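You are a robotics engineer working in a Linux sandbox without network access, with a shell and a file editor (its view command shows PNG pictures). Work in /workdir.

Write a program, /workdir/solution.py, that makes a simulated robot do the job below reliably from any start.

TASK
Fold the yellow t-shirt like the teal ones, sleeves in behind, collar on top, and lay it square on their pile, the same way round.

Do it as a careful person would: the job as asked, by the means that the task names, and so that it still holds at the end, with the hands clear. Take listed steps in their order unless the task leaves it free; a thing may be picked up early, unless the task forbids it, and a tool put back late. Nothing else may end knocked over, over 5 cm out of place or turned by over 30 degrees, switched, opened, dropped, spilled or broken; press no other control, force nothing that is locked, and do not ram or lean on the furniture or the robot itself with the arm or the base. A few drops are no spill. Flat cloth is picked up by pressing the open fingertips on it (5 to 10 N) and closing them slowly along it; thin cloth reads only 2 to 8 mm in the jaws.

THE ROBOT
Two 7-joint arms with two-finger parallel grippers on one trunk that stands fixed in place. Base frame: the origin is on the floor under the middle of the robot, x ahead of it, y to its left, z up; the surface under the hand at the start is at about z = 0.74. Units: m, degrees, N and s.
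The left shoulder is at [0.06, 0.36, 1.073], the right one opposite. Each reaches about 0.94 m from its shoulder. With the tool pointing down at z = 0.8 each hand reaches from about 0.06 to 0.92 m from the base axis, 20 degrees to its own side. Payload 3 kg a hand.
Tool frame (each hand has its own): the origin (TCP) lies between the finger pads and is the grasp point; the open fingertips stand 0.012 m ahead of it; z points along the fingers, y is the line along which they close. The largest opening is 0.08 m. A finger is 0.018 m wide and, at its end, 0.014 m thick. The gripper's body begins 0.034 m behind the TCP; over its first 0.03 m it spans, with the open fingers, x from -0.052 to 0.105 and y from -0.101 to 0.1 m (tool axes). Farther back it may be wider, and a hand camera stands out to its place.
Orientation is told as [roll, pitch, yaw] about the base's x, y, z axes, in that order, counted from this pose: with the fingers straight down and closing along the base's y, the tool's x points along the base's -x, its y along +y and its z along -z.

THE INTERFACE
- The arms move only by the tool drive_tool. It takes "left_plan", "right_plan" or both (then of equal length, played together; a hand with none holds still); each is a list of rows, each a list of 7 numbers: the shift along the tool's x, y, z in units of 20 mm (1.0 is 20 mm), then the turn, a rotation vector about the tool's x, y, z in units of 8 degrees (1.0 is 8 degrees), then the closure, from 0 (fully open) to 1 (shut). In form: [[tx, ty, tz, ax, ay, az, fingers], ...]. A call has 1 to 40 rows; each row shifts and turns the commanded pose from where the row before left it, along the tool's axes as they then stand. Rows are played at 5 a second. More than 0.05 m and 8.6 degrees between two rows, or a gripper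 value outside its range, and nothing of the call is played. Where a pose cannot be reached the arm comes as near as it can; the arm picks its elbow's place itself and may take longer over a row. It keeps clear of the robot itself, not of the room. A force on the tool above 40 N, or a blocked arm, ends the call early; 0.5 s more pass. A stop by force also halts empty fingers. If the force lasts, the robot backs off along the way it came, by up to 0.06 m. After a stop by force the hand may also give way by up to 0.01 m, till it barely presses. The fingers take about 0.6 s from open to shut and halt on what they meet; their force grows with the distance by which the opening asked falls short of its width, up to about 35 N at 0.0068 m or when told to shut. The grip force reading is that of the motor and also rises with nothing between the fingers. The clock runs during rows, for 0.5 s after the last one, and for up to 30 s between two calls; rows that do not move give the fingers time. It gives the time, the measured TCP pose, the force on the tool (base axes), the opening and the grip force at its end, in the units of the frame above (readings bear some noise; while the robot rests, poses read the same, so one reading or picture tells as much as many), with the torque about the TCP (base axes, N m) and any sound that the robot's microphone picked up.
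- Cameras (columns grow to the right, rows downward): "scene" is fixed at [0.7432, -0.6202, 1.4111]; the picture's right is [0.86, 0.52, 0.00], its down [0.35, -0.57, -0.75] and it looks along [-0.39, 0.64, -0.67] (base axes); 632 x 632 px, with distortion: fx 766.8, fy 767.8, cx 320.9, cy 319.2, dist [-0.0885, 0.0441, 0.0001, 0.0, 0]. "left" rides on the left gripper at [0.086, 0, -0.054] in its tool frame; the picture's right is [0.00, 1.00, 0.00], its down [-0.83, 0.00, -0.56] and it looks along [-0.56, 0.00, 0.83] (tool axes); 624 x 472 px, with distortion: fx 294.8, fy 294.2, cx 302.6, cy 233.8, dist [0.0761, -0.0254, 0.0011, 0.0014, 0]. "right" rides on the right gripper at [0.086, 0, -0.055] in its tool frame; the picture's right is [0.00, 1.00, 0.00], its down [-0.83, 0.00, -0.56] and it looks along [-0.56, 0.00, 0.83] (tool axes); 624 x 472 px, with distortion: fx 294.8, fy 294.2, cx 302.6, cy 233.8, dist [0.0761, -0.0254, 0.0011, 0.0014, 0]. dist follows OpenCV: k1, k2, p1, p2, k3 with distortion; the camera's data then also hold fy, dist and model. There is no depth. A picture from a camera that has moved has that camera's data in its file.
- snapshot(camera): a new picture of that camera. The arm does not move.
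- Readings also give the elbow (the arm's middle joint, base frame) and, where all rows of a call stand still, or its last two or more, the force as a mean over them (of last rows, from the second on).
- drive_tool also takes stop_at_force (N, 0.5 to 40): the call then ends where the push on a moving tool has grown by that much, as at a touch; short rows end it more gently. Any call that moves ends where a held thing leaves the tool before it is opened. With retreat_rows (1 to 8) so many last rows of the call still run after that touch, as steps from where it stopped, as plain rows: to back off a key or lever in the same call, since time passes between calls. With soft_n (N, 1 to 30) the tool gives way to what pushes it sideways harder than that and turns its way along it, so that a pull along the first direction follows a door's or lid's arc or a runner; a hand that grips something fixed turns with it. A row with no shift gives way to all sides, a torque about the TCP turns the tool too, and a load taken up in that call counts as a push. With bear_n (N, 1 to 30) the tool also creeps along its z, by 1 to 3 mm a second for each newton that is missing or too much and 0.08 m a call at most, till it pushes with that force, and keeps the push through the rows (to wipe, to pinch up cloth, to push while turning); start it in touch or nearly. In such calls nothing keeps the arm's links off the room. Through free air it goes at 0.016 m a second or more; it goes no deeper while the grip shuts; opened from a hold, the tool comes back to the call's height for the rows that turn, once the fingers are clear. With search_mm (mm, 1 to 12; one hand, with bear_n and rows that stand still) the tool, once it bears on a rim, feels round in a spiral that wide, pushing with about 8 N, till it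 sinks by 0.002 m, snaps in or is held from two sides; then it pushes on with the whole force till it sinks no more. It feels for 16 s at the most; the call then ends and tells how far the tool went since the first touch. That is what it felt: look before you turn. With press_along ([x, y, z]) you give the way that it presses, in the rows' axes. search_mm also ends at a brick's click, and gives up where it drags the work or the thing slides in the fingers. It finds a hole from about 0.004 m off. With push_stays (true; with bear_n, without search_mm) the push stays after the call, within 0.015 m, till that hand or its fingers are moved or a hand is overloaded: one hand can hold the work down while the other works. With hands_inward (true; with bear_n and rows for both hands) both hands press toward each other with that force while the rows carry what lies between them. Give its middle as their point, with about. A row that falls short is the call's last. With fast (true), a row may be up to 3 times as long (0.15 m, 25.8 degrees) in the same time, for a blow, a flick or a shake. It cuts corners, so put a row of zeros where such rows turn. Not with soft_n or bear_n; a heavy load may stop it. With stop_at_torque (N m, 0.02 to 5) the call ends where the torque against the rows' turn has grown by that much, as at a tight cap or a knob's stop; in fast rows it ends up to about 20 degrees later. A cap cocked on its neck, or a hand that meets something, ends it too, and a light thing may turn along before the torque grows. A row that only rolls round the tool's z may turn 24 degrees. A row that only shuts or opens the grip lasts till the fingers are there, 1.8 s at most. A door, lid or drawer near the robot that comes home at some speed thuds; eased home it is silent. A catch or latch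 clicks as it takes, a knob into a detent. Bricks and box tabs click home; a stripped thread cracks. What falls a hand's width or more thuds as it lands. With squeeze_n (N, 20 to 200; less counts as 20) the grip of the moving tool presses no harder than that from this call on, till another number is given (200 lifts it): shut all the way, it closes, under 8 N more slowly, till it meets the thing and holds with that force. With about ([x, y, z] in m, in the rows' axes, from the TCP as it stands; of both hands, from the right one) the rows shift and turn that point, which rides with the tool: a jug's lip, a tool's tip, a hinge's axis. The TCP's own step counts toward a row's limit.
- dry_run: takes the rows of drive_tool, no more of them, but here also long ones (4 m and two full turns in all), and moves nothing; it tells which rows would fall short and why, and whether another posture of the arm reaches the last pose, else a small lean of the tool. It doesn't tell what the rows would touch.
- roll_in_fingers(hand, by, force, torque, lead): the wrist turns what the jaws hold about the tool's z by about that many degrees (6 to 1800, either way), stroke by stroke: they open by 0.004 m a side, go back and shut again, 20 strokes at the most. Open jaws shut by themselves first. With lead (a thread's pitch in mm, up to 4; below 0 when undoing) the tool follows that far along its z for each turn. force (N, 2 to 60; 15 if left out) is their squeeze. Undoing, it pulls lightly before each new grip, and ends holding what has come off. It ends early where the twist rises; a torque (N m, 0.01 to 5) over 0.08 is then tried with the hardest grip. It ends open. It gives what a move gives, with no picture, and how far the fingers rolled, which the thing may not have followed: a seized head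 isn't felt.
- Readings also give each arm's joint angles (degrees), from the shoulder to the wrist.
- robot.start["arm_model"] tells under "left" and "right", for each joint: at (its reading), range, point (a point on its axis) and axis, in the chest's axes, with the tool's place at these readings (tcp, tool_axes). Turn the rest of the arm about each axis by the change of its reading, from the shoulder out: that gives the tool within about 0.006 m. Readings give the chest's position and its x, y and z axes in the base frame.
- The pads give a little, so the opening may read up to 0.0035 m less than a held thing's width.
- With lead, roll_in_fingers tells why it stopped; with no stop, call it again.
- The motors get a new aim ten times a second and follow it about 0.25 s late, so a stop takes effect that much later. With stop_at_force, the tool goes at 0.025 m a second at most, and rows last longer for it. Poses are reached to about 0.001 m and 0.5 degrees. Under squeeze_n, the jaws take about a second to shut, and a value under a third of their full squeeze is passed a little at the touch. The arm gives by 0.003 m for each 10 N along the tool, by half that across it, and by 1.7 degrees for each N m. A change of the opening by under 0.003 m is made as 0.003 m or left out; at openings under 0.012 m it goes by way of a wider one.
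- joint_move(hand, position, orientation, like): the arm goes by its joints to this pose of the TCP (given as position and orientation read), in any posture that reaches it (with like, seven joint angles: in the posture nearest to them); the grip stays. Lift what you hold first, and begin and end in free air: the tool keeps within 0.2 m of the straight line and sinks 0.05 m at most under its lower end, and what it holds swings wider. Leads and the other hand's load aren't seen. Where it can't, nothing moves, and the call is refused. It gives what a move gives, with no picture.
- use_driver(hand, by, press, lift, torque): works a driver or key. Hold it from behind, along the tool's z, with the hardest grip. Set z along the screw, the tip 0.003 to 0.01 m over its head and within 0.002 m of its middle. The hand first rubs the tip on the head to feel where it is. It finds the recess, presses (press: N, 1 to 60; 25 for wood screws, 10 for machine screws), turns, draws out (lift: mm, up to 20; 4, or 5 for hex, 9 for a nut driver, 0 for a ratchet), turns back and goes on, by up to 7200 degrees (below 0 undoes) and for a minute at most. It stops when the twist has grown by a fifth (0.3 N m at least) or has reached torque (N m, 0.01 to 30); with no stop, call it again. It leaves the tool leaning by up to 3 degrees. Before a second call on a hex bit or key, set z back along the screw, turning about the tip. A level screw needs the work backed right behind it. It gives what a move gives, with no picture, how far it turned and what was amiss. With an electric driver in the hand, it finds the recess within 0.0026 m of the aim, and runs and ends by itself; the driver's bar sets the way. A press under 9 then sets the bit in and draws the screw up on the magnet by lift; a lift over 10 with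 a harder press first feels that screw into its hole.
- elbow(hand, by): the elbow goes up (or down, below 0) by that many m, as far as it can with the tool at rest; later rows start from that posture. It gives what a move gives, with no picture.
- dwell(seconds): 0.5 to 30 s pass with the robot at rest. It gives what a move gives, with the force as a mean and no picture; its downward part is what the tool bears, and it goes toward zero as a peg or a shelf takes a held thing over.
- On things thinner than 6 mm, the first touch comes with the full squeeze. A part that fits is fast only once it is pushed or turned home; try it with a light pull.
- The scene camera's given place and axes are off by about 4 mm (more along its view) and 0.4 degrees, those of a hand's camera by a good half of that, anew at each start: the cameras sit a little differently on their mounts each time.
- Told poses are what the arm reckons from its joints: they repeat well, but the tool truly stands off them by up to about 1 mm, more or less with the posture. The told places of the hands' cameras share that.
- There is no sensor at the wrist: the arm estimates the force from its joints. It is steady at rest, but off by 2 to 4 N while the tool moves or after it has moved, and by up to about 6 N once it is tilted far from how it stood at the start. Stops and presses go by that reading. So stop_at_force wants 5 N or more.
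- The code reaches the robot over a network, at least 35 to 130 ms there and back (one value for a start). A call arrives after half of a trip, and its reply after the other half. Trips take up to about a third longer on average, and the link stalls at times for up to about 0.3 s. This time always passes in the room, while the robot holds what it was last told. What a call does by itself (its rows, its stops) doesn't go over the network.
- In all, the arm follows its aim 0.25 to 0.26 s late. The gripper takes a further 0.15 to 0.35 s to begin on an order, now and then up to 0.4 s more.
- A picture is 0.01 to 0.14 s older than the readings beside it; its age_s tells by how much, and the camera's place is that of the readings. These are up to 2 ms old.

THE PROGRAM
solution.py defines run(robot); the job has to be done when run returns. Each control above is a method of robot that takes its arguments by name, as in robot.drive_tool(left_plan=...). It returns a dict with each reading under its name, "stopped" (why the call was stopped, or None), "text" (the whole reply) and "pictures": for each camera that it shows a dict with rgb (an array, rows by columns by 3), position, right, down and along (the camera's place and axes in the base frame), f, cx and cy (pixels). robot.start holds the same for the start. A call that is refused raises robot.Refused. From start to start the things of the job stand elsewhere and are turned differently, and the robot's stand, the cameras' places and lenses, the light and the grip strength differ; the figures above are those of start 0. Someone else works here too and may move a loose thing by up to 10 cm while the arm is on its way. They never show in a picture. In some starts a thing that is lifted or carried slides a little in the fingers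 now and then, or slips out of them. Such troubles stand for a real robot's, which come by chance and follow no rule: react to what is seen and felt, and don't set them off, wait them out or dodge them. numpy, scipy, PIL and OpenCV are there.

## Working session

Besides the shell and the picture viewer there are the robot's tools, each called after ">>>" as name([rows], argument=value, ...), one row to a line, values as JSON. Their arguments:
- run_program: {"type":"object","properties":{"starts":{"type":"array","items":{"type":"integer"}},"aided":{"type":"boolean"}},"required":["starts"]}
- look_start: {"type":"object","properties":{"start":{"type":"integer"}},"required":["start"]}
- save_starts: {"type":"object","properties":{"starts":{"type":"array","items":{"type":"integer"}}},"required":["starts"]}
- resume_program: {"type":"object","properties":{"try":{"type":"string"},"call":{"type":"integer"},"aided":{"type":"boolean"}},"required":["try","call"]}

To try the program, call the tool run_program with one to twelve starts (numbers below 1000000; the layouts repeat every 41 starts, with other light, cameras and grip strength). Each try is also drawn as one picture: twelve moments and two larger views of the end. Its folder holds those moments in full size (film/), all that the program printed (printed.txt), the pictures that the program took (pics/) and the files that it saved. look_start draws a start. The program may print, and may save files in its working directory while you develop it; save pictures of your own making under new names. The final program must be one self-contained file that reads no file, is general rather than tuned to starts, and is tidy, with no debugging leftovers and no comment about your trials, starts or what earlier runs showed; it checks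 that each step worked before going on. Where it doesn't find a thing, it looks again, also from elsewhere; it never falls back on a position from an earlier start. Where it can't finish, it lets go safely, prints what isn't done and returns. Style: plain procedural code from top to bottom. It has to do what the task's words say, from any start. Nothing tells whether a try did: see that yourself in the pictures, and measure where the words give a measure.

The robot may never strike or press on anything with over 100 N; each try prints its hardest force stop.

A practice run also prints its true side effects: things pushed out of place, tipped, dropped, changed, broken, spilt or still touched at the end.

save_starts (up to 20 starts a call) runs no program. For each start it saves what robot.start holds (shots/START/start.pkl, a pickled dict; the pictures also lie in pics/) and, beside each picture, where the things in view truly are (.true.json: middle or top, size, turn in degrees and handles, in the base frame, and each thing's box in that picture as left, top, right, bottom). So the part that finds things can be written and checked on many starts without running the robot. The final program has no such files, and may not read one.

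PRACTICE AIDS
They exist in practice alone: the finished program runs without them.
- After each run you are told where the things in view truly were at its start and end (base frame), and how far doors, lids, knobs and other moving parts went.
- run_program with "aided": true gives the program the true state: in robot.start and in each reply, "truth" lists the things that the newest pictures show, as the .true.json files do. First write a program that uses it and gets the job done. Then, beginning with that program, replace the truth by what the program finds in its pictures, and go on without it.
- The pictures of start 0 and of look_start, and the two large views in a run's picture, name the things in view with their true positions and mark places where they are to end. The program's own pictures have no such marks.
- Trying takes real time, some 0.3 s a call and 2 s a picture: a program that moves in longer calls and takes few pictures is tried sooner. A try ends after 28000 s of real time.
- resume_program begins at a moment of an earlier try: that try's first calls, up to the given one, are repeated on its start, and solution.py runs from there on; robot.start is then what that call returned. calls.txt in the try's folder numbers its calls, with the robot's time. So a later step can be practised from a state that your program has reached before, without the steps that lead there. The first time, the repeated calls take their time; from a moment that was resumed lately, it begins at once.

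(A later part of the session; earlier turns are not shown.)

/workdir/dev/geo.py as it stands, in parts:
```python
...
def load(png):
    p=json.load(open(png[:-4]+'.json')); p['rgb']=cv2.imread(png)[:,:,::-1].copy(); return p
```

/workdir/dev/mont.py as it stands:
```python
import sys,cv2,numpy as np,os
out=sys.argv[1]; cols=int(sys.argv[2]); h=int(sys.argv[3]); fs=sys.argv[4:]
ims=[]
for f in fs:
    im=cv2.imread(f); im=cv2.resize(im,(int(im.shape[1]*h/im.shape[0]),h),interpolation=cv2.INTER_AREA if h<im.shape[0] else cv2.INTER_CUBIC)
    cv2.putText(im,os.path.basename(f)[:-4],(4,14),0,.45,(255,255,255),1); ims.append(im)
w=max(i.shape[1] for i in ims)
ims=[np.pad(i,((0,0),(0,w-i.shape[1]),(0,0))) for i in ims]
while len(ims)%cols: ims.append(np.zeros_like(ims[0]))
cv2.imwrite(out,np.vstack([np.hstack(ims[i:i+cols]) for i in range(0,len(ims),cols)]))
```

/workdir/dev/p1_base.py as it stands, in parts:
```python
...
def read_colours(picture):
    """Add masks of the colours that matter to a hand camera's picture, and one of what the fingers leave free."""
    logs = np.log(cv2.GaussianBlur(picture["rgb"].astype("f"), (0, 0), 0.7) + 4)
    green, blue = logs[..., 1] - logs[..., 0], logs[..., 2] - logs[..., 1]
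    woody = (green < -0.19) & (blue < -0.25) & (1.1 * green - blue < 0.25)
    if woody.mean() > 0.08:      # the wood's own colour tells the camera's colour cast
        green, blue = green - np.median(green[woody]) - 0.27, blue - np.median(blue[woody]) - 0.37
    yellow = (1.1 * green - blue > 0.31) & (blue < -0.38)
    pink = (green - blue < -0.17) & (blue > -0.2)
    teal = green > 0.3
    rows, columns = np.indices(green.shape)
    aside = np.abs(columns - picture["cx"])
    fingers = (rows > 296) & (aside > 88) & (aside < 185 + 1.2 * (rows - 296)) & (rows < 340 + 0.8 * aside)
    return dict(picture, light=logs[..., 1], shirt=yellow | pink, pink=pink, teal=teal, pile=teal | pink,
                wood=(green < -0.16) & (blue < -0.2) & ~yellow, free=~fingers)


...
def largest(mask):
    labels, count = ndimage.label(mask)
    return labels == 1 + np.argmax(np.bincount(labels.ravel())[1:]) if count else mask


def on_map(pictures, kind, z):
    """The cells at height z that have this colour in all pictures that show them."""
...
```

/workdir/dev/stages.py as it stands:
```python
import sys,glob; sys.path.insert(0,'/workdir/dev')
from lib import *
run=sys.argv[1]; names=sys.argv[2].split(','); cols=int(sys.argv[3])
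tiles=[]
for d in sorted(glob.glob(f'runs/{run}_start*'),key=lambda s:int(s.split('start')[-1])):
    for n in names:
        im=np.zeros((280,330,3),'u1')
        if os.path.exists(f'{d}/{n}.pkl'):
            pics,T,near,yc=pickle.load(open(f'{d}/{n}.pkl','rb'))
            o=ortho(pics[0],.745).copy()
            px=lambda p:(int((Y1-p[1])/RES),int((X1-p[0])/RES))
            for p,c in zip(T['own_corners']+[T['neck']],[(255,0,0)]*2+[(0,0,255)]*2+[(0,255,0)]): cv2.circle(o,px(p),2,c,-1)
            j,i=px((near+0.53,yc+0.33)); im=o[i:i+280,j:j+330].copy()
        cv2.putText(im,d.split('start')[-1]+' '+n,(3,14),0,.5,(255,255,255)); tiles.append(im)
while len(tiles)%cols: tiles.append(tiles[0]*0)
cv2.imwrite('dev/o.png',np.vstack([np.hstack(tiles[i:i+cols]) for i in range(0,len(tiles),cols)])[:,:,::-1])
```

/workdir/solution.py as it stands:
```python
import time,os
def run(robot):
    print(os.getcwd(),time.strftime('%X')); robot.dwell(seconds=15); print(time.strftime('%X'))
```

```bash
cd /workdir; cat dev/p2_see.py; cat dev/t.py
```

```text
# Half of the flat t-shirt's outline, as (distance from the hem, distance from the middle line).
SIDE_SEAM = np.array([(0.05, 0.155), (0.22, 0.157)])
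SHOULDER_LINE = np.array([(0.393, 0.130), (0.420, 0.062), (0.429, 0.048), (0.415, 0.025), (0.412, 0.0)])
HEM_WIDTH = 0.31
SHIRT_LENGTH = 0.428


def find_table(pictures):
    wood = patch(pictures, "wood", TABLE_Z)
    rows, columns = wood.sum(1), wood.sum(0)
    if rows.max() * CELL < 0.4:
        return None
    xs = MAP_X[rows * CELL > 0.2, 0]
    return {"near": xs.min(), "far": xs.max(), "left": MAP_Y[0, columns * CELL > 0.1].max()}


def find_pile(pictures, z):
    """The pile's rectangle; its forward axis points from the print to the collar."""
    teal = patch(pictures, "teal", z)
    if teal.sum() * CELL ** 2 < 0.012:
        return None
    hull = cv2.convexHull(cv2.findNonZero(teal.astype("u1")))
    mask = cv2.fillConvexPoly(np.zeros(teal.shape, "u1"), hull, 1) > 0
    emblem = on_map(pictures, "pink", z) & mask
    if emblem.sum() * CELL ** 2 < 0.002:
        return None
    return box_of(mask, points_of(mask).mean(0) - points_of(emblem).mean(0))


def stitching(pictures, start, end, inward):
    """How clearly a dark line runs along the edge from start to end, a little way inside it."""
    along = np.linspace(0.12, 0.88, 7 * 30)[:, None, None]
    spots = start + along * (end - start) + np.arange(-0.02, 0.07, 0.001)[:, None] * inward
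    best = 0.0
    for picture in pictures:
        where = pixels_of(picture, spots[..., 0], spots[..., 1], TABLE_Z + 0.006)
        light = cv2.remap(picture["light"], *where, cv2.INTER_CUBIC)
        cloth = cv2.remap(picture["shirt"].astype("u1"), *where, cv2.INTER_NEAREST)
        depth = np.cumsum(cloth, axis=1)
        light = ndimage.gaussian_filter(light, (7, 0.8))
        dip = np.minimum(np.roll(light, 5, 1), np.roll(light, -5, 1)) - light
        best = max(best, np.median(np.where((depth > 13) & (depth < 30), dip, 0).max(1)))
    return best


def hem_candidates(pictures, mask):
    """Straight edges between two corners that are as long as the hem, the best stitched first."""
    rim, tips, found = outline(mask), tips_of(mask), []
    for a in tips:
        for b in tips:
            length = np.linalg.norm(b["at"] - a["at"])
            edge = np.roll(rim, -a["index"], 0)[:(b["index"] - a["index"]) % len(rim)]
            if not HEM_WIDTH - 0.06 < length < HEM_WIDTH + 0.035:
                continue
            inward = left_of(unit(b["at"] - a["at"]))
            if np.abs((edge - a["at"]) @ inward).max() > 0.03:
                continue
            inward *= np.sign((rim.mean(0) - a["at"]) @ inward)
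            found.append({"ends": (a, b), "inward": inward, "stitch": stitching(pictures, a["at"], b["at"], inward)})
    return sorted(found, key=lambda hem: -hem["stitch"])


def both_halves(line, count):
    steps = np.r_[0, np.cumsum(np.linalg.norm(np.diff(line, axis=0), axis=1))]
    half = np.column_stack([np.interp(np.linspace(0, steps[-1], count), steps, line[:, k]) for k in (0, 1)])
    return np.r_[half, half * [1, -1]]


def placed(frame, local):
    """Points given along and across a shirt, in the base frame."""
    return frame["origin"] + np.asarray(local) @ np.array([frame["up"], left_of(frame["up"])])


def local_of(frame, points):
    return (points - frame["origin"]) @ np.array([frame["up"], left_of(frame["up"])]).T


def fit_flat(mask):
    """Fit the flat outline to a shirt with its collar away from the robot; gaps are above zero where cloth lacks."""
    field = outside_distance(mask)
    model = np.r_[both_halves(SIDE_SEAM, 12), both_halves(SHOULDER_LINE, 20)]
    cloth = points_of(mask)

    def gaps(p):
        return sample(field, placed({"origin": p[:2], "up": direction(p[2])}, model))

    fits = []
    for angle in (-12, 0, 12):
        up = direction(angle)
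        origin = cloth.mean(0) + up * ((cloth @ up).max() - cloth.mean(0) @ up - SHIRT_LENGTH)
        fits.append(least_squares(gaps, [*origin, angle], loss="soft_l1", f_scale=0.005, x_scale=[1, 1, 300]))
    best = min(fits, key=lambda fit: fit.cost)
    return {"origin": best.x[:2], "up": direction(best.x[2]), "side_gaps": best.fun[:24], "top_gaps": best.fun[24:]}


def edge_at(frame, mask, along, side, spread=0.012):
    """How far the cloth reaches from the middle line to one side, at this distance from the hem."""
    cloth = local_of(frame, points_of(mask))
    reach = [side * cloth[np.abs(cloth[:, 0] - v) < CELL, 1] for v in np.linspace(along - spread, along + spread, 7)]
    return float(np.median([r.max() if len(r) else 0.0 for r in reach]))


def hem_at(frame, mask, across, spread=0.012):
    """Where the cloth begins at the hem end, at this distance from the middle line."""
    cloth = local_of(frame, points_of(mask))
    ends = [cloth[np.abs(cloth[:, 1] - u) < CELL, 0] for u in np.linspace(across - spread, across + spread, 7)]
    return float(np.median([e.min() if len(e) else SHIRT_LENGTH for e in ends]))
import pickle,glob,os,time
exec(open('dev/p1_base.py').read()+open('dev/p2_see.py').read())
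np.set_printoptions(precision=3,suppress=True,linewidth=200)
for s in range(12):
    d=f'runs/006_start{s}'
    pics,T,tr=pickle.load(open(d+'/survey.pkl','rb')); pics=[read_colours(p) for p in pics]
    p=find_pile(pics[1:],0.772); tp=[t for t in tr if t['name'][0]=='f']; tb=find_table(pics)
    print(s,np.array(list(tb.values())),p['middle']-np.mean([t['centre'][:2] for t in tp],0),round(heading(p['up'])-90-np.mean([t['yaw'] for t in tp]),1),round(p['length'],3),round(p['width'],3),end=' | ')
    for n in ['l1','l2','l3']:
        if not os.path.exists(f'{d}/{n}.pkl'): continue
        t0=time.time()
        pics,T,near,yc=pickle.load(open(f'{d}/{n}.pkl','rb')); pics=[read_colours(p) for p in pics]
        m=patch(pics,'shirt',0.745); H=np.array(T['own_corners'])[:2,:2]
        print(n,[(round(float(h['stitch']),3),int(1000*max(np.linalg.norm(H-e['at'],axis=1).min() for e in h['ends']))) for h in hem_candidates(pics,m)],end=' ')
        if n=='l3': f=fit_flat(m); print('flat',np.array([np.abs(f[k]).mean() for k in('side_gaps','top_gaps')]+[np.abs(f[k]).max() for k in('side_gaps','top_gaps')]),round(heading(f['up'])),'%.2fs'%(time.time()-t0),end='')
    print()
```

```bash
cd /workdir; cat dev/lib.py; cat runs/006_start0/solution.py
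```

```text
import time, os, pickle
import numpy as np, cv2
from scipy import ndimage
from scipy.spatial.transform import Rotation as Rot
HANDS=('left','right')
R0=np.diag([-1.,1,-1])
TABLE_Z=0.74
RES=0.002; X1=1.2; Y1=0.8; NX=520; NY=900
GX,GY=np.meshgrid(X1-RES*np.arange(NX),Y1-RES*np.arange(NY),indexing='ij')
S={}
T0=time.time()
def ori(r=0,p=0,y=0): return Rot.from_euler('xyz',[r,p,y],degrees=True).as_matrix()@R0
def init(robot):
    S['robot']=robot; r=robot.start
    if 'left_position' not in r: r=robot.dwell(seconds=0.5)
    S['r']=r; S['truth']=robot.start.get('truth')
    S['g']={h:(1. if r[h+'_grip_force']>5 else float(np.clip(1-r[h+'_width']/.08,0,1))) for h in HANDS}
    print('wall clock',time.strftime('%X'))
def pose(h): return np.array(S['r'][h+'_position']), ori(*S['r'][h+'_orientation'])
def call(**k):
    t=time.time(); t0=S['r']['time_s']
    S['r']=r=S['robot'].drive_tool(**k)
    n=len(k.get('left_plan',k.get('right_plan')))
    print('  t=%.1f rows %d real %.1f sim %.1f'%(r['time_s'],n,time.time()-t,r['time_s']-t0),*['%s %s %s w%.4f F%s'%(h[0],r[h+'_position'],r[h+'_orientation'],r[h+'_width'],r[h+'_wrist_force']) for h in HANDS if h+'_plan' in k],r['stopped'] or '',flush=True)
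    extra=[l for l in r['text'].split('\n') if not l.startswith(('left_','right_','chest','time_s','left joints','right joints','stopped'))]
    if extra: print('   EXTRA',extra)
    return r
def go(paths,step=0.048,turn=8.4,**opts):
    """paths: hand -> list of (pos,R,closure)"""
    cur={h:pose(h) for h in paths}; rows={h:[] for h in paths}
    for i in range(len(next(iter(paths.values())))):
        n=1
        for h in paths:
            p,R,g=paths[h][i]
            n=max(n,int(np.ceil(np.linalg.norm(np.array(p)-cur[h][0])/step)),int(np.ceil(np.degrees(Rot.from_matrix(cur[h][1].T@R).magnitude())/turn)))
        for h in paths:
            p,R,g=paths[h][i]; p0,Ra=cur[h]; rv=Rot.from_matrix(Ra.T@R).as_rotvec()/n
            for j in range(n):
                rows[h].append([*map(float,Ra.T@(np.array(p)-p0)/n/0.02),*map(float,np.degrees(rv)/8),float(g)])
                Ra=Ra@Rot.from_rotvec(rv).as_matrix()
            cur[h]=(np.array(p,float),R); S['g'][h]=g
    n=len(next(iter(rows.values())))
    for i in range(0,n,40):
        r=call(**{h+'_plan':rows[h][i:i+40] for h in paths},**opts)
        if r['stopped']: return False
    return True
def quick(paths): return go(paths,step=0.09,turn=18,fast=True)
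def snap(c):
    r=S['robot'].snapshot(camera=c)
    if r.get('truth'):
        S['truth']=r['truth']; t=tee()
        if t: print('  truth',t['own_corners'],t['neck'],t['lies_open'],t['top_z'],{k:v for k,v in t.items() if k not in('own_corners','neck','lies_open','top_z','name','box')})
    return r['pictures'][c]
def tee():
    t=[t for t in S['truth'] or [] if t['name'].startswith('yel')]
    if t: S['tee']=t[0]
    return t[0] if t else None
def project(p,P):
    d=P-np.array(p['position'])
    z=d@np.array(p['along']); x=d@np.array(p['right'])/z; y=d@np.array(p['down'])/z
    k1,k2,p1,p2,k3=p['dist']; r=x*x+y*y
    s=1+k1*r+k2*r*r+k3*r**3
    u=(x*s+2*p1*x*y+p2*(r+2*x*x))*p['f']+p['cx']; v=(y*s+p1*(r+2*y*y)+2*p2*x*y)*p['fy']+p['cy']
    bad=(z<0.01)|(r>2.2)
    return np.where(bad,-99,u).astype('f'),np.where(bad,-99,v).astype('f')
def ortho(p,z=TABLE_Z):
    return cv2.remap(p['rgb'],*project(p,np.dstack([GX,GY,np.full_like(GX,z)])),cv2.INTER_LINEAR)
def classes(im):
    f=np.log(cv2.GaussianBlur(im.astype('f'),(0,0),0.7)+4); a=f[...,1]-f[...,0]; b=f[...,2]-f[...,1]
    yellow=(1.1*a-b>0.31)&(b<-0.38); pink=(a-b<-0.17)&(b>-0.2); teal=(a>0.36)
    wood=(a<-0.15)&(b<-0.2)&~yellow
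    return yellow,pink,teal,wood
def biggest(m):
    l,n=ndimage.label(ndimage.binary_opening(m,iterations=1))
    return l==1+np.argmax(np.bincount(l.ravel())[1:]) if n else m&False
def pinch(spots,opening=0.05,press=7,mode=0,lift=0.02):
    g=1-opening/.08; zc=TABLE_Z+0.015
    quick({h:[([*xy,zc+0.07],R,g),([*xy,zc+lift],R,g)] for h,(xy,R) in spots.items()})
    if mode==0: rows=[[0,0,0,0,0,0,g]]*7+[[0,0,0,0,0,0,(1+g)/2],[0,0,0,0,0,0,1.]]
    if mode==1: rows=[[0,0,0,0,0,0,g]]*7+[[0,0,0,0,0,0,1.]]
    if mode==2: rows=[[0,0,0,0,0,0,g]]*7+[[0.02*(-1)**i,0,0,0,0,0,float(c)] for i,c in enumerate(np.linspace(g,1,7)[1:])]+[[0,0,0,0,0,0,1.]]*2
    call(**{h+'_plan':rows for h in spots},bear_n=press)
    for h in spots: S['g'][h]=1.

SH={'left':np.array([0.06,0.36,1.073]),'right':np.array([0.06,-0.36,1.073])}
SIDE={'left':1,'right':-1}
class Trouble(Exception): pass
def unit(v): v=np.array(v,float); return v/max(np.linalg.norm(v),1e-9)
def heading(v): return np.degrees(np.arctan2(v[1],v[0]))
def span(h,p,R):
    z=R[:,2]; v=SH[h]-(np.array(p)-0.207*z)
    return np.linalg.norm(v-0.088*unit(v-(v@z)*z))
def aim(h,p,yaw):
    out=unit((np.array(p)-SH[h])*[1,1,0]); ax=np.array([out[1],-out[0],0]); best=None
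    Rv=ori(0,0,yaw); s=span(h,p,Rv)
    for lean in (range(0,80) if s>0.45 else range(0,-30,-1)):
        R=Rot.from_rotvec(np.radians(lean)*ax).as_matrix()@Rv; s=span(h,p,R)
        top=np.array(p)-0.25*R[:,2]
        shelf=min(top[2]-1.35,top[0]-(S.get('near',0.24)+0.21))
        bad=max(s-0.695,0.235-s,shelf)
        if bad<=0: return R
        if best is None or bad<best[0]: best=bad,R
    return best[1]
def fit_yaw(h,p,yaw):
    mid=heading(np.array(p[:2])-SH[h][:2])-45*SIDE[h]
    return mid+np.clip((yaw-mid+180)%360-180,-150,150)
def yaw_of(h):
    p,R=pose(h); z=R[:,2]; ax=np.cross(z,[0,0,-1.])
    Rv=Rot.from_rotvec(unit(ax)*np.arccos(np.clip(-z[2],-1,1))).as_matrix()@R
    mid=heading(p-SH[h])-45*SIDE[h]
    return mid+(heading(-Rv[:,0])-mid+180)%360-180
def route(ways,step=0.048,turn=8.):
    """ways: hand -> list of (x,y,z,yaw); gives dense poses"""
    cur={h:np.r_[pose(h)[0],yaw_of(h)] for h in ways}; out={h:[] for h in ways}
    for i in range(len(next(iter(ways.values())))):
        n=max(int(np.ceil(max(np.linalg.norm((ways[h][i]-cur[h])[:3])/step,abs(ways[h][i][3]-cur[h][3])/turn,1))) for h in ways)
        for h in ways:
            for q in np.linspace(cur[h],ways[h][i],n+1)[1:]: out[h].append((q[:3],aim(h,q[:3],q[3]),S['g'][h]))
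            cur[h]=np.array(ways[h][i],float)
    return out
_call=call
def call(**k):
    r=_call(**k)
    if 'out of reach' in r['text'] or (r['stopped'] and 'as was asked' not in r['stopped']): raise Trouble(r['stopped'] or 'reach')
    return r
def quick(paths): return go(paths,step=0.1,turn=22,fast=True)
def fly(ways): return quick(route(ways,0.095,18))
def look(name=None):
    for h in HANDS: S['g'][h]=0.
    x=S['near']+0.13
    P=route({h:[(*pose(h)[0][:2],max(pose(h)[0][2],0.9),yaw_of(h)),(x,S['yc']+0.17*SIDE[h],1.17,0)] for h in HANDS},0.095,18)
    for h in HANDS: P[h][-1]=(P[h][-1][0],ori(0,8,0),0.)
    quick(P)
    pics=[snap(h) for h in HANDS]
    if name: pickle.dump((pics,S.get('tee'),S['near'],S['yc']),open(name+'.pkl','wb'))
    return pics
def clear_view(p):
    m=np.full(p['rgb'].shape[:2],255,np.uint8)
    for poly in ([(0,405),(130,298),(212,298),(205,402),(150,410),(125,472),(0,472)],[(624,415),(485,298),(400,298),(408,402),(465,410),(490,472),(624,472)]):
        cv2.fillPoly(m,[np.array(poly)],0)
    return m
def shirt_mask(pics,z=TABLE_Z+0.005):
    vote=np.zeros(GX.shape); seen=np.zeros(GX.shape)
    for p in pics:
        uv=project(p,np.dstack([GX,GY,np.full_like(GX,z)]))
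        y,pk,_,_=classes(p['rgb']); ok=cv2.remap(clear_view(p),*uv,cv2.INTER_NEAREST)>0
        vote+=cv2.remap((y|pk).astype('f'),*uv,cv2.INTER_LINEAR)*ok; seen+=ok
    return ndimage.binary_fill_holes(biggest(ndimage.binary_closing(vote>np.maximum(seen-0.7,0.5),iterations=1)))
def outline(m):
    c=max(cv2.findContours(m.astype('u1'),cv2.RETR_EXTERNAL,cv2.CHAIN_APPROX_NONE)[0],key=len)[:,0]
    return c[:,1],c[:,0]
def tips(m,rad=0.036):
    i,j=outline(m); k=int(rad/RES); a,b=np.mgrid[-k:k+1,-k:k+1]; d=(a*a+b*b<=k*k).astype('f'); d/=d.sum()
    f=[cv2.filter2D(m.astype('f'),-1,w.astype('f'))[i,j] for w in (d,d*a,d*b)]
    fr=ndimage.gaussian_filter1d(f[0],1.5,mode='wrap')
    ks=np.where((fr==ndimage.minimum_filter1d(fr,25,mode='wrap'))&(fr<0.43))[0]
    return [(np.array([GX[i[k],j[k]],GY[i[k],j[k]]]),unit([f[1][k],f[2][k]]),fr[k]*360) for k in ks]
def pinch_pose(h,xy,yaw):
    p=np.r_[xy,TABLE_Z+0.015]; yaw=fit_yaw(h,p,yaw); az=heading(p-SH[h]); best=None
    for t in np.linspace(0,1,7):
        for lean in (0,5,-5,10,-10,15,-15,20,25,30,35,40):
            R=ori(0,-lean,yaw+t*(az-yaw)); s=span(h,p,R)
            bad=max(s-0.705,0.225-span(h,p+[0,0,0.07],R),0)*1e4+abs(lean)+abs(t*(az-yaw))*.5
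            if best is None or bad<best[0]: best=bad,R,yaw+t*(az-yaw)
    return best[1],best[2]
def pinch(spots,opening=0.045,press=7,mode=0):
    g=1-opening/.08; zc=TABLE_Z+0.015
    for h in spots: S['g'][h]=g
    PP={h:pinch_pose(h,*spots[h]) for h in spots}
    P=route({h:[(*spots[h][0],zc+0.08,PP[h][1])] for h in spots},0.095,18)
    for h in spots: P[h][-1:]=[(np.r_[spots[h][0],zc+dz],PP[h][0],g) for dz in (0.08,0.03,0.008)]
    quick(P)
    still=lambda c,n=1:{h+'_plan':[[0,0,0,0,0,0,c]]*n for h in spots}
    if mode==0:
        call(**still(g,1),bear_n=press); call(**still(1.),bear_n=press)
    if mode==1:
        call(**still(1.),bear_n=press)
    if mode==2:
        call(**still(g,1),bear_n=press); call(**still(1.))
    if mode==3:
        go({h:[(np.r_[spots[h][0],zc-0.002],PP[h][0],g)]*2 for h in spots}); call(**still(1.))
    for h in spots: S['g'][h]=1.
def release(hands,opening=0.04):
    g=1-opening/.08
    go({h:[(*pose(h),g),(pose(h)[0]-0.045*pose(h)[1][:,2],pose(h)[1],g)] for h in hands})
import sys; sys.path.insert(0,'/workdir/dev')
from lib import *
def run(robot):
    init(robot); st=int(os.getcwd().split('start')[-1]); tee()
    try: work(robot,st)
    except Trouble as e: print('TROUBLE',e)
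    print('wall clock',time.strftime('%X')); print(' '*1600)
def both(f): return {h:f(h) for h in HANDS}
def work(robot,st):
    quick({'left':[([0.40,0.15,1.15],ori(0,20,0),0)],'right':[([0.40,-0.35,1.15],ori(0,10,0),0)]})
    pics=[snap(h) for h in HANDS]; pickle.dump((pics,S['tee'],S['truth']),open('survey.pkl','wb'))
    y,p,t,w=classes(ortho(pics[0])); w=biggest(ndimage.binary_opening(w,iterations=4))
    near=S['near']=GX[np.where(w.sum(1)>0.5*np.percentile(w.sum(1)[w.any(1)],50))[0][-1],0]
    t=biggest(classes(ortho(pics[1],0.77))[2]); edge=GY[t].max()
    yc=S['yc']=max(0.,edge+0.29); print('near',near,'pile edge',edge,'yc',yc)
    print(robot.dry_run(right_plan=[[-10,0,0,0,0,0,0],[-20,0,0,0,0,0,0]]))
    print(robot.dry_run(right_plan=[[-1,0,0,0,0,0,0]],left_plan=[[-1,0,0,0,0,0,0]]))
    mode=st%4
    m=shirt_mask(look('l0')); c=np.array([GX[m].mean(),GY[m].mean()]); T=tips(m)
    print([(t[0].round(3),round(np.linalg.norm(t[0]-c),3),round(t[2])) for t in T])
    p,d,_=max(T,key=lambda t:np.linalg.norm(t[0]-c))
    fly({'left':[(0.36,0.56,1.12,0)]})
    yaw=heading(d); yaw=(yaw-30+90)%180-90+30
    pinch({'right':(p-0.02*d,yaw)},mode=mode)
    x=max(near+0.13,0.42); ly=[0,90,180][st%3]
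    go(route({'right':[(*pose('right')[0][:2],0.85,yaw_of('right')),(x,yc-0.19,1.26,ly)]}))
    snap('right')
    go(route({'right':[(x,yc-0.19,1.19,ly),(x,yc+0.2,0.85,ly),(x-0.02,yc+0.26,0.80,ly)]}))
    release(['right'])
    fly({'right':[(x,yc+0.1,0.95,yaw_of('right')),(near+0.13,yc-0.17,1.15,0)]})
    m=shirt_mask(look('l1')); T=tips(m)
    a,b=max(((a,b) for a in T for b in T if a[0][1]>b[0][1]),key=lambda q:np.linalg.norm(q[0][0]-q[1][0]))
    print('tips',a,b)
    pinch({h:(t[0]-0.02*t[1],heading(-t[1])) for h,t in zip(HANDS,(a,b))},mode=mode)
    hw=np.linalg.norm(pose('left')[0]-pose('right')[0])/2-0.005
    go(route(both(lambda h:[(*pose(h)[0][:2],0.80,yaw_of(h)),(near+0.28,yc+SIDE[h]*hw,1.10,-90*SIDE[h])])))
    go(route(both(lambda h:[(near+0.28,yc+SIDE[h]*0.218,1.10,-90*SIDE[h])])),stop_at_force=5)
    snap('left')
    hw=np.linalg.norm(pose('left')[0]-pose('right')[0])/2-0.004
    x0=max(near+0.05,0.34)
    go(route(both(lambda h:[(x,yc+SIDE[h]*hw,z,-90*SIDE[h]) for x,z in [(x0+0.32,1.09),(x0+0.30,1.03),(x0+0.05,0.80),(x0,0.77)]])))
    release(HANDS)
    m=shirt_mask(look('l2'))
    oc=np.array(S['tee']['own_corners'])[:,:2]; H=oc[:2][np.argsort(-oc[:2,1])]
    if np.linalg.norm(H[0]-H[1])<0.25 or abs(H[0][1]-H[1][1])<0.15: raise Trouble('hem not open')
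    e=unit(H[0]-H[1]); n=np.array([e[1],-e[0]]); n*=np.sign(n@(H[0]-S['tee']['centre'][:2]))
    T=tips(m); sp={}
    for h,c in zip(HANDS,H):
        d=unit(n+SIDE[h]*e); sp[h]=(c-0.022*d,heading(-d))
    pinch(sp,mode=mode)
    hw=0.14; x0=max(near+0.03,0.33); xs=min(x0+0.47,near+0.52,0.06+np.sqrt(0.9**2-(0.36+yc-hw)**2))
    go(route(both(lambda h:[(*pose(h)[0][:2],0.80,yaw_of(h))]+[(x,yc+SIDE[h]*hw,z,-90*SIDE[h]) for x,z in [(x0+0.2,1.0),(x0+0.25,1.2),(xs,1.2)]])))
    snap('scene')
    go(route(both(lambda h:[(x,yc+SIDE[h]*hw,z,-w*SIDE[h]) for x,z,w in [(xs-0.01,1.14,90),(x0+0.05,0.80,60),(x0,0.765,50)]])))
    release(HANDS)
    look('l3')
```

```bash
cd /workdir; cat > dev/t2.py <<'E'
import pickle,glob,os,time
exec(open('dev/p1_base.py').read()+open('dev/p2_see.py').read())
ims=[]
for s in range(12):
    d=f'runs/006_start{s}'
    pics,T,tr=pickle.load(open(d+'/survey.pkl','rb')); p=read_colours(pics[1])
    im=p['rgb'].copy(); 
    for k,c in(('teal',(0,0,255)),('pink',(255,0,0)),('free',(255,255,255))):
        cv2.drawContours(im,cv2.findContours(p[k].astype('u1'),cv2.RETR_LIST,cv2.CHAIN_APPROX_NONE)[0],-1,c,2)
    ims.append(cv2.resize(im,(400,300)))
cv2.imwrite('dev/o.png',np.vstack([np.hstack(ims[i:i+4]) for i in (0,4,8)])[...,::-1])
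E
python3 dev/t2.py
```

```text
(no output)
```

View /workdir/dev/o.png

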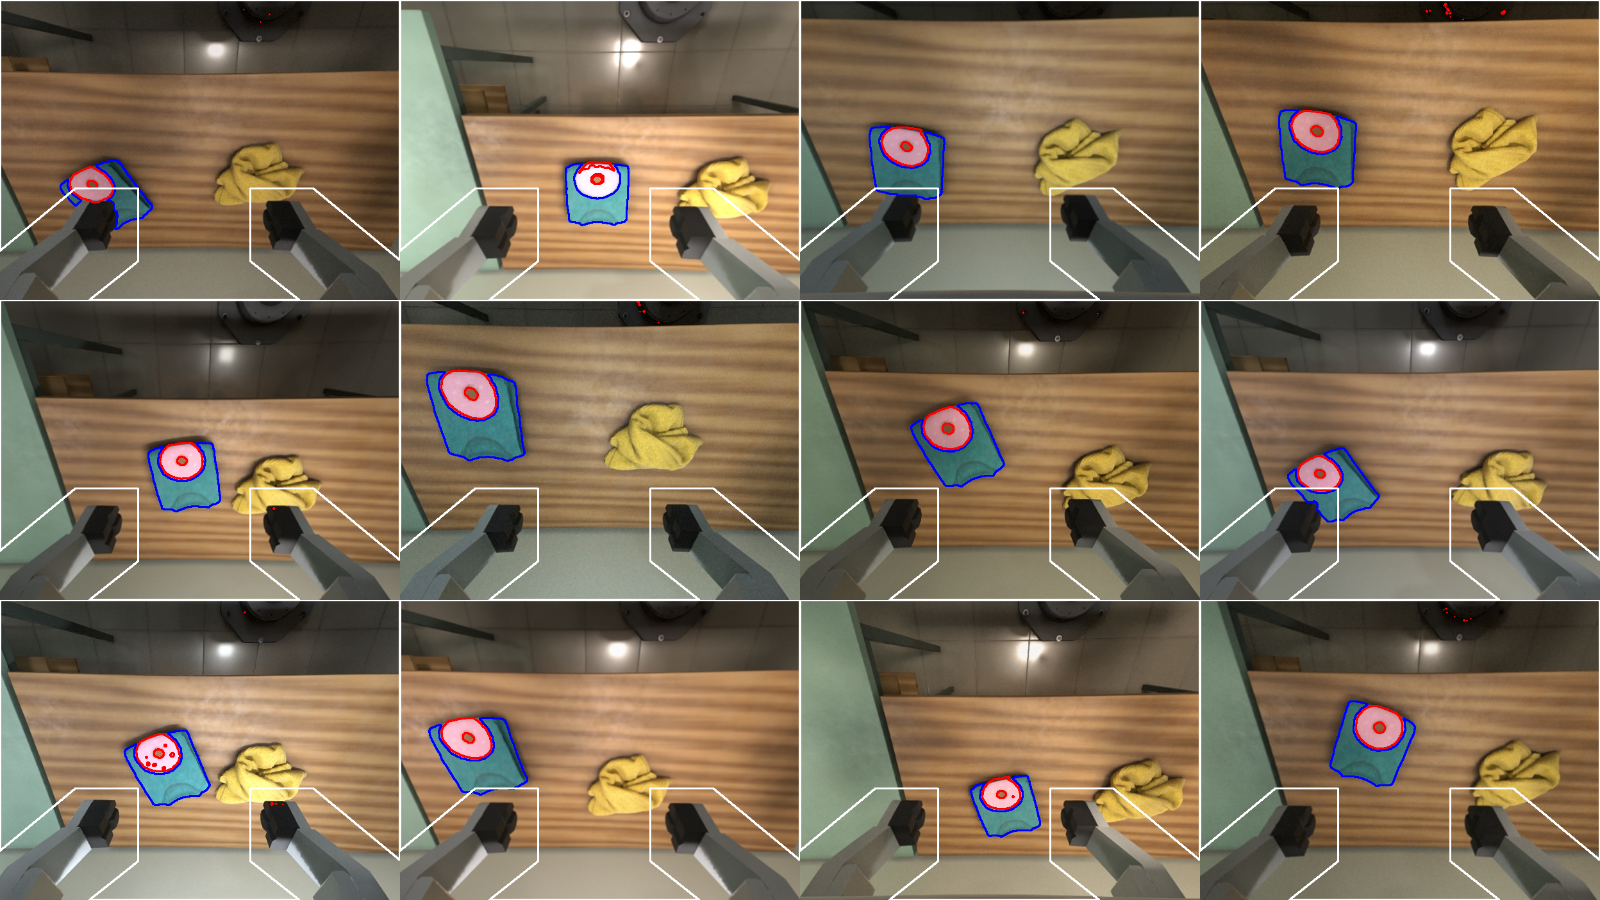

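```bash
cd /workdir; python3 - <<'E'
import re
s=open('dev/p1_base.py').read()
s=s.replace('''    pink = (green - blue < -0.17) & (blue > -0.2)
''','''    pink = (green - blue < -0.17) & (blue > -0.2) | (picture["rgb"][..., ::2].min(-1) > 242)
''')
open('dev/p1_base.py','w').write(s)
s=open('dev/p2_see.py').read()
s=s.replace('emblem = on_map(pictures, "pink", z) & mask','emblem = largest(ndimage.binary_opening(mask & ~on_map(pictures, "teal", z), iterations=5))')
open('dev/p2_see.py','w').write(s)
s=open('dev/t.py').read()
s=s.replace("    print(s,np.array","    if p: print(s,np.array")
open('dev/t.py','w').write(s)
E
python3 dev/t.py; python3 dev/stages.py 006 l1,l2,l3 6
```

```text
l1 [] l2 [(0.028, 298)] l3 [(0.101, 13), (0.017, 317)] flat [0.006 0.002 0.02  0.011] 7 0.31s
1 [0.438 1.036 0.516] [nan nan] nan 0.216 0.177 | l1 [] l2 [] l3 [(0.055, 10), (0.011, 262)] flat [0.039 0.02  0.107 0.068] 19 0.30s
2 [0.244 0.83  0.368] [nan nan] nan 0.191 0.182 | l1 [(0.014, 354), (0.005, 354)] l2 [(0.075, 8)] 
3 [0.19  0.834 0.422] [nan nan] nan 0.214 0.185 | l1 [(0.01, 293)] 
4 [0.376 0.986 0.47 ] [-0.002 -0.001] -0.4 0.215 0.178 | l1 [] l2 [(0.101, 9), (0.006, 255)] l3 [(0.013, 103)] flat [0.056 0.018 0.167 0.057] 32 0.30s
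5 [0.248 0.84  0.322] [nan nan] nan 0.213 0.188 | l1 [] l2 [(0.0, 415)] 
6 [0.344 0.93  0.474] [-0.013 -0.006] 0.7 0.212 0.182 | l1 [(0.007, 100)] l2 [(0.013, 306)] l3 [(0.122, 30)] flat [0.012 0.002 0.021 0.013] -2 0.35s
7 [0.346 0.932 0.468] [nan nan] nan 0.238 0.107 | l1 [(0.032, 262)] l2 [] 
8 [0.348 0.93  0.418] [-0.006  0.002] -0.3 0.212 0.181 | l1 [] l2 [(0.1, 9)] l3 [(0.004, 149)] flat [0.08  0.008 0.204 0.031] 26 0.32s
9 [0.346 0.938 0.318] [nan nan] nan 0.207 0.192 | l1 [(0.014, 355)] l2 [(0.101, 9)] l3 [(0.076, 60)] flat [0.071 0.023 0.177 0.065] 32 0.30s
10 [0.392 0.978 0.574] [nan nan] nan 0.213 0.175 | l1 [] l2 [] l3 [(0.116, 5)] flat [0.003 0.001 0.006 0.006] 1 0.30s
11 [0.344 0.932 0.518] [-0.01  -0.004] 1.0 0.213 0.177 | l1 [(0.005, 332)] l2 [(0.089, 4)] l3 [(0.271, 18), (0.077, 330)] flat [0.01  0.004 0.023 0.014] -2 0.34s
numpy/_core/fromnumeric.py:3860: RuntimeWarning: Mean of empty slice.
  return _methods._mean(a, axis=axis, dtype=dtype,
numpy/_core/_methods.py:144: RuntimeWarning: invalid value encountered in scalar divide
  ret = ret.dtype.type(ret / rcount)
```

View /workdir/dev/o.png

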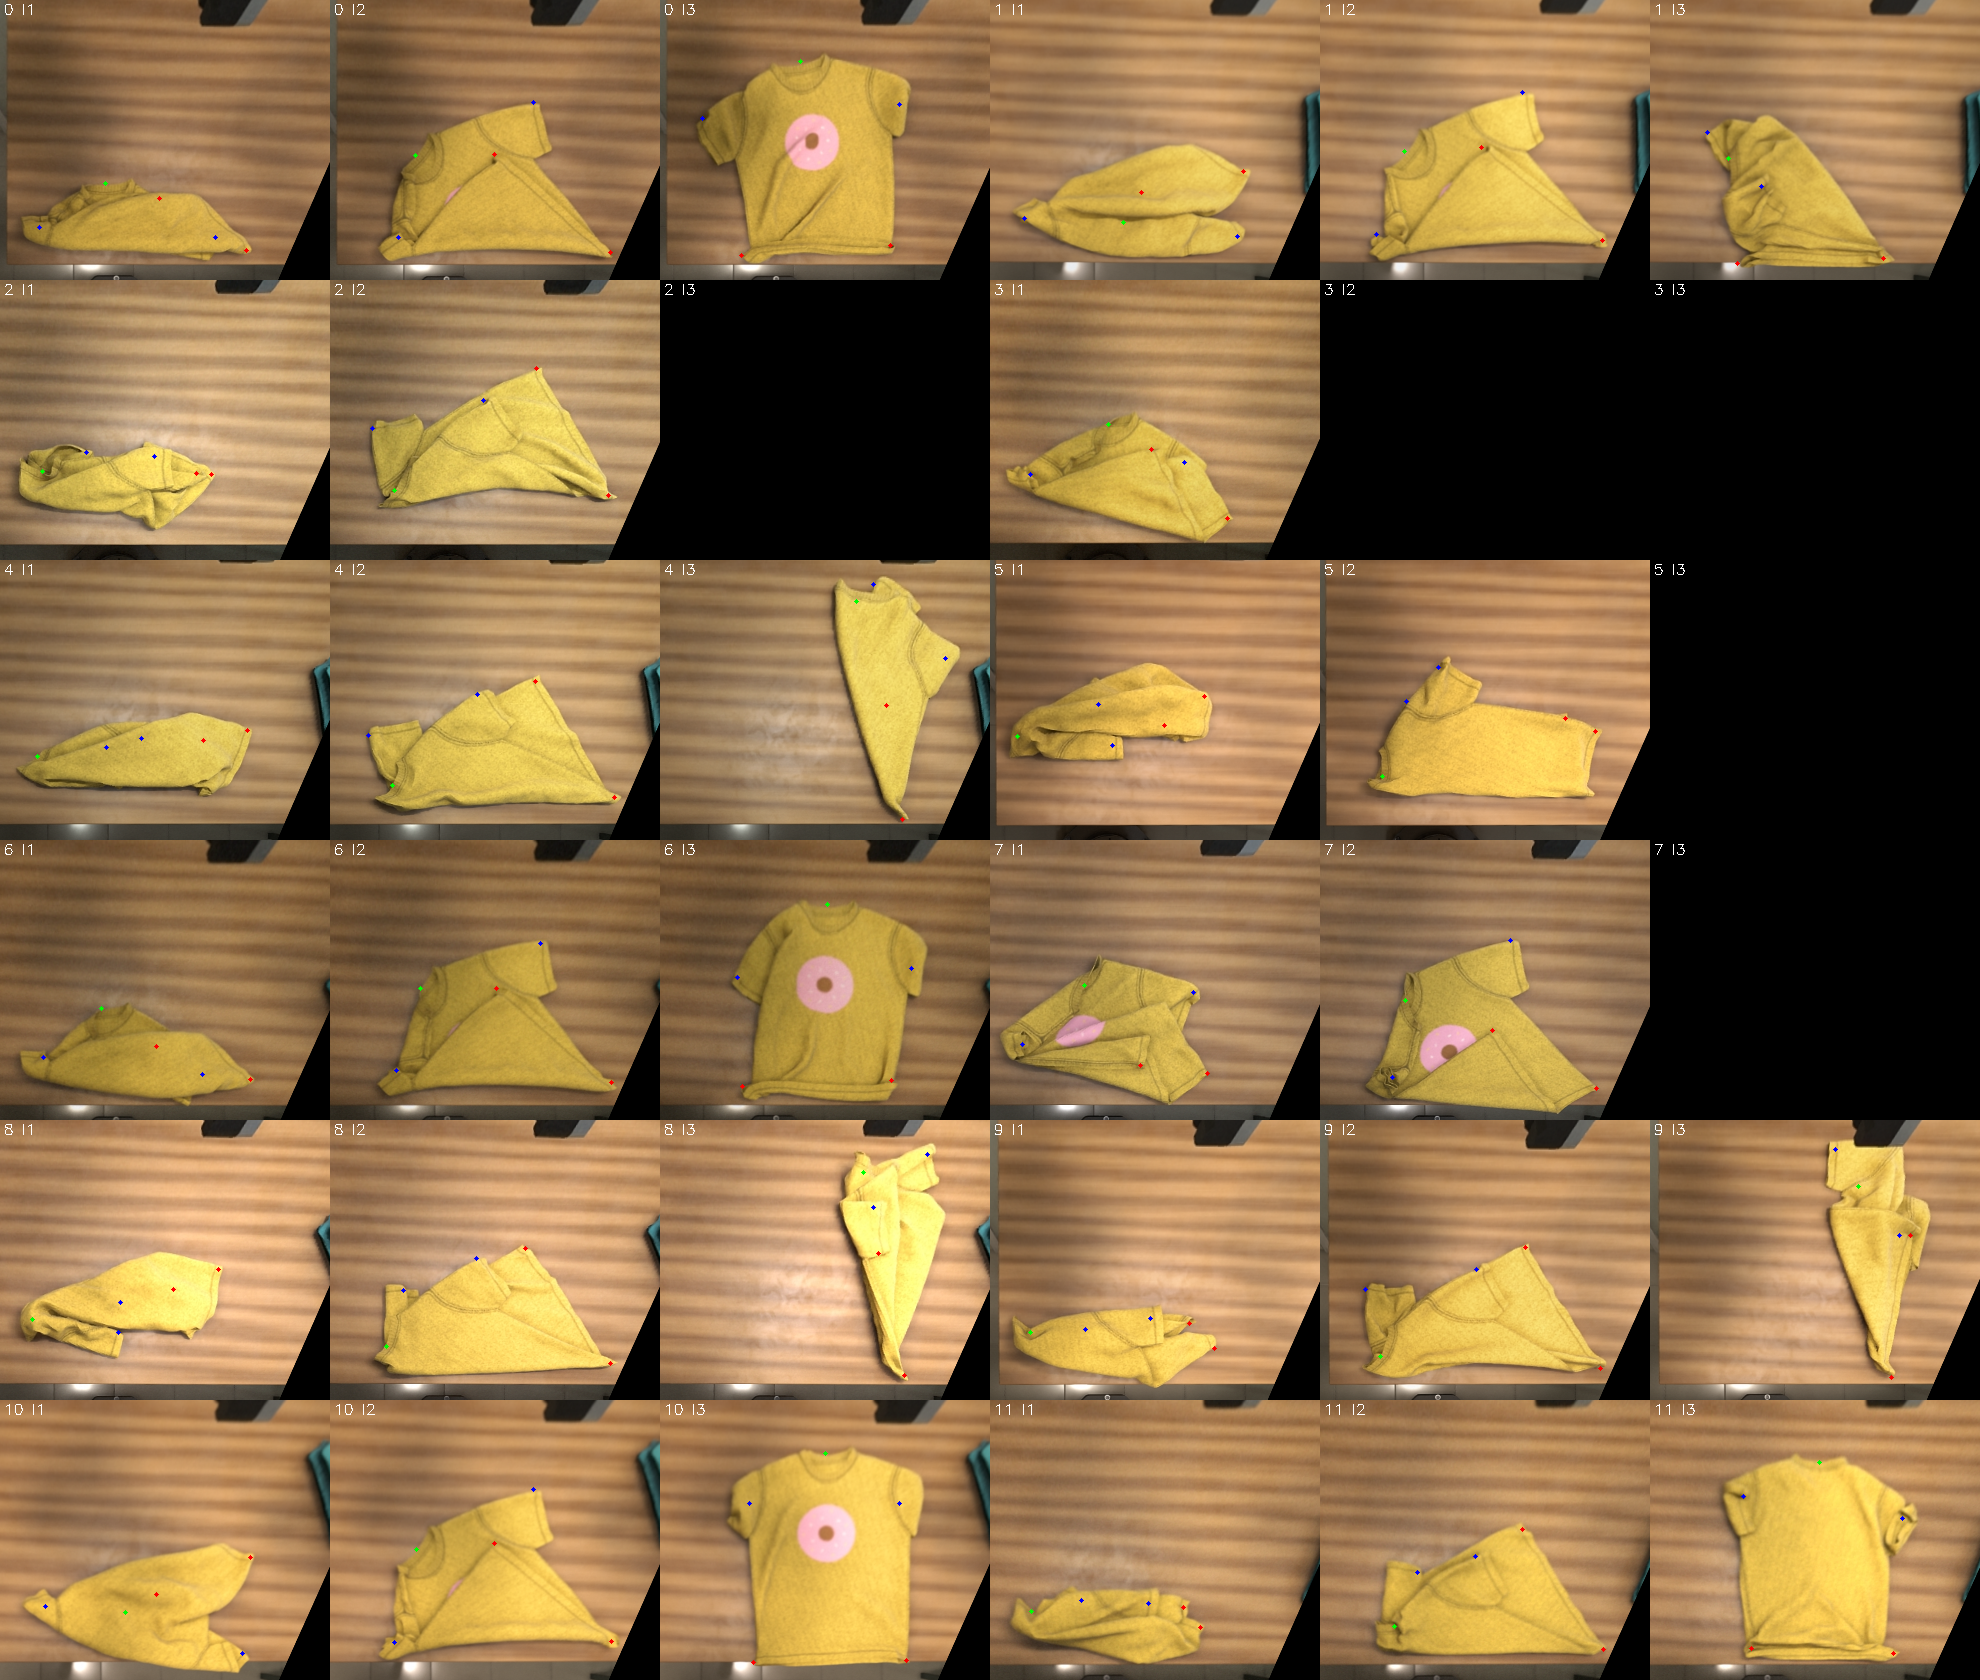

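```bash
cd /workdir; ls shots/0 shots/0/pics | head -20; python3 - <<'E'
import json,glob,numpy as np
f=sorted(glob.glob('shots/0/pics/*scene*.true.json')+glob.glob('shots/0/*scene*.true.json'))[0]
print(open(f).read()[:2500].replace('\n','').replace('  ',''))
E
grep -h truth runs/006_start10/printed.txt | cut -c1-400 | tail -2; grep -h "w0.00" runs/006_start10/printed.txt | cut -c1-260 | head -20
```

```text
shots/0:
pics
start.pkl

shots/0/pics:
000_left.json
000_left.png
000_left.true.json
000_right.json
000_right.png
000_right.true.json
000_scene.json
000_scene.png
000_scene.true.json
{"time_s": 0.0, "things": [{"name": "yellow t-shirt", "centre": [0.632, -0.176, 0.766], "corners": [[0.526, -0.126, 0.745], [0.56, -0.245, 0.771], [0.719, -0.279, 0.747], [0.68, -0.071, 0.748]], "top_z": 0.813, "own_corners": [[0.649, -0.185, 0.741], [0.623, -0.123, 0.741], [0.606, -0.084, 0.745], [0.688, -0.257, 0.741]], "lies_open": 0.24, "neck": [0.647, -0.061, 0.741], "box": [346, 421, 539, 644]}, {"name": "folded t-shirt", "centre": [0.696, -0.6, 0.771], "size": [0.189, 0.229, 0.021], "yaw": -63.0, "tilt": 0, "foot_top_z": [0.761, 0.782]}, {"name": "folded t-shirt", "centre": [0.703, -0.595, 0.75], "size": [0.189, 0.229, 0.021], "yaw": -65.0, "tilt": 0, "foot_top_z": [0.738, 0.762]}]}
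  truth [[0.394, 0.227, 0.747], [0.399, -0.079, 0.749], [0.713, -0.065, 0.741], [0.714, 0.235, 0.741]] [0.813, 0.083, 0.744] 0.89 0.768 {'centre': [0.62, 0.079, 0.745], 'corners': [[0.394, 0.227, 0.747], [0.399, -0.079, 0.749], [0.767, -0.099, 0.749], [0.744, 0.269, 0.744]]}
  truth [[0.394, 0.227, 0.747], [0.399, -0.079, 0.749], [0.713, -0.065, 0.741], [0.714, 0.235, 0.741]] [0.813, 0.083, 0.744] 0.89 0.768 {'centre': [0.62, 0.079, 0.745], 'corners': [[0.394, 0.227, 0.747], [0.399, -0.079, 0.749], [0.767, -0.099, 0.749], [0.744, 0.269, 0.744]]}
  t=13.5 rows 1 real 63.1 sim 5.6 r [0.7771, -0.0064, 0.7596] [-0.1, -9.6, -16.9] w0.0060 F[0.1, 0.5, -0.6] 
  t=17.9 rows 19 real 65.2 sim 4.4 r [0.5187, -0.1051, 1.2588] [-0.1, 0.1, 89.9] w0.0056 F[1.0, 0.8, -1.8] 
  t=21.5 rows 15 real 58.9 sim 3.6 r [0.5001, 0.3445, 0.802] [-9.2, -14.0, 91.3] w0.0056 F[-0.1, -1.2, 0.5] 
  t=34.2 rows 1 real 35.5 sim 2.5 l [0.5106, 0.3509, 0.7607] [-0.1, 0.3, -92.3] w0.0040 F[-0.1, -2.9, 0.3] r [0.6003, -0.0657, 0.7591] [0.1, 0.2, 119.1] w0.0022 F[-0.5, 0.4, -0.2] 
  t=36.6 rows 9 real 39.1 sim 2.4 l [0.6696, 0.2929, 1.0997] [-0.2, -0.2, -89.8] w0.0040 F[-1.4, -0.6, -1.1] r [0.671, -0.1248, 1.0998] [0.2, 0.3, 90.2] w0.0022 F[0.3, 1.2, -1.7] 
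  t=37.5 rows 1 real 11.8 sim 0.9 l [0.6703, 0.3024, 1.1006] [0.2, 0.2, -89.9] w0.0040 F[-1.5, -2.3, -0.1] r [0.6695, -0.1343, 1.0994] [-0.3, -0.3, 89.7] w0.0022 F[0.1, 1.1, -2.5] 
  t=40.9 rows 14 real 54.9 sim 3.4 l [0.4399, 0.2979, 0.7699] [-0.1, -0.2, -89.9] w0.0040 F[-0.6, 0.0, 1.1] r [0.4392, -0.1302, 0.7715] [0.0, 0.0, 90.2] w0.0022 F[-0.1, 1.0, -0.4] 
  t=51.9 rows 1 real 21.1 sim 2.0 l [0.6119, 0.0833, 0.7603] [0.1, 0.2, -174.9] w0.0028 F[-1.3, -1.5, -1.5] r [0.4344, -0.1279, 0.7608] [0.0, 0.0, 95.1] w0.0026 F[-0.3, 1.1, 0.4] 
  t=57.8 rows 26 real 63.4 sim 5.9 l [0.8922, 0.2237, 1.1991] [53.3, -7.5, -93.7] w0.0026 F[0.8, -2.0, -1.0] r [0.8909, -0.0553, 1.1984] [-52.2, -16.2, 97.9] w0.0024 F[-1.9, 1.4, -0.8] 
  t=62.8 rows 21 real 49.1 sim 5.0 l [0.4202, 0.2243, 0.7642] [0.2, -0.3, -50.4] w0.0024 F[0.3, -3.2, 0.1] r [0.4189, -0.0571, 0.7664] [-0.2, 0.0, 50.1] w0.0024 F[0.2, 2.8, 0.6] 
```

```bash
cd /workdir; ls runs/006_start10/film runs/006_start10/pics; python3 dev/mont.py dev/o.png 3 500 $(ls runs/006_start10/film/*.* | sed -n '3p;7p;9p;10p;11p') $(ls runs/006_start10/pics/*scene.png | tail -1)
```

```text
runs/006_start10/film:
00_0s.png
01_5s.png
02_13s.png
03_21s.png
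04_27s.png
05_34s.png
06_41s.png
07_49s.png
08_58s.png
09_58s.png
10_64s.png
11_66s.png

runs/006_start10/pics:
000_left.json
000_left.png
000_right.json
000_right.png
000_scene.json
000_scene.png
002_left.json
002_left.png
003_right.json
003_right.png
007_left.json
007_left.png
008_right.json
008_right.png
016_right.json
016_right.png
023_left.json
023_left.png
024_right.json
024_right.png
031_left.json
031_left.png
036_left.json
036_left.png
037_right.json
037_right.png
044_scene.json
044_scene.png
049_left.json
049_left.png
050_right.json
050_right.png
```

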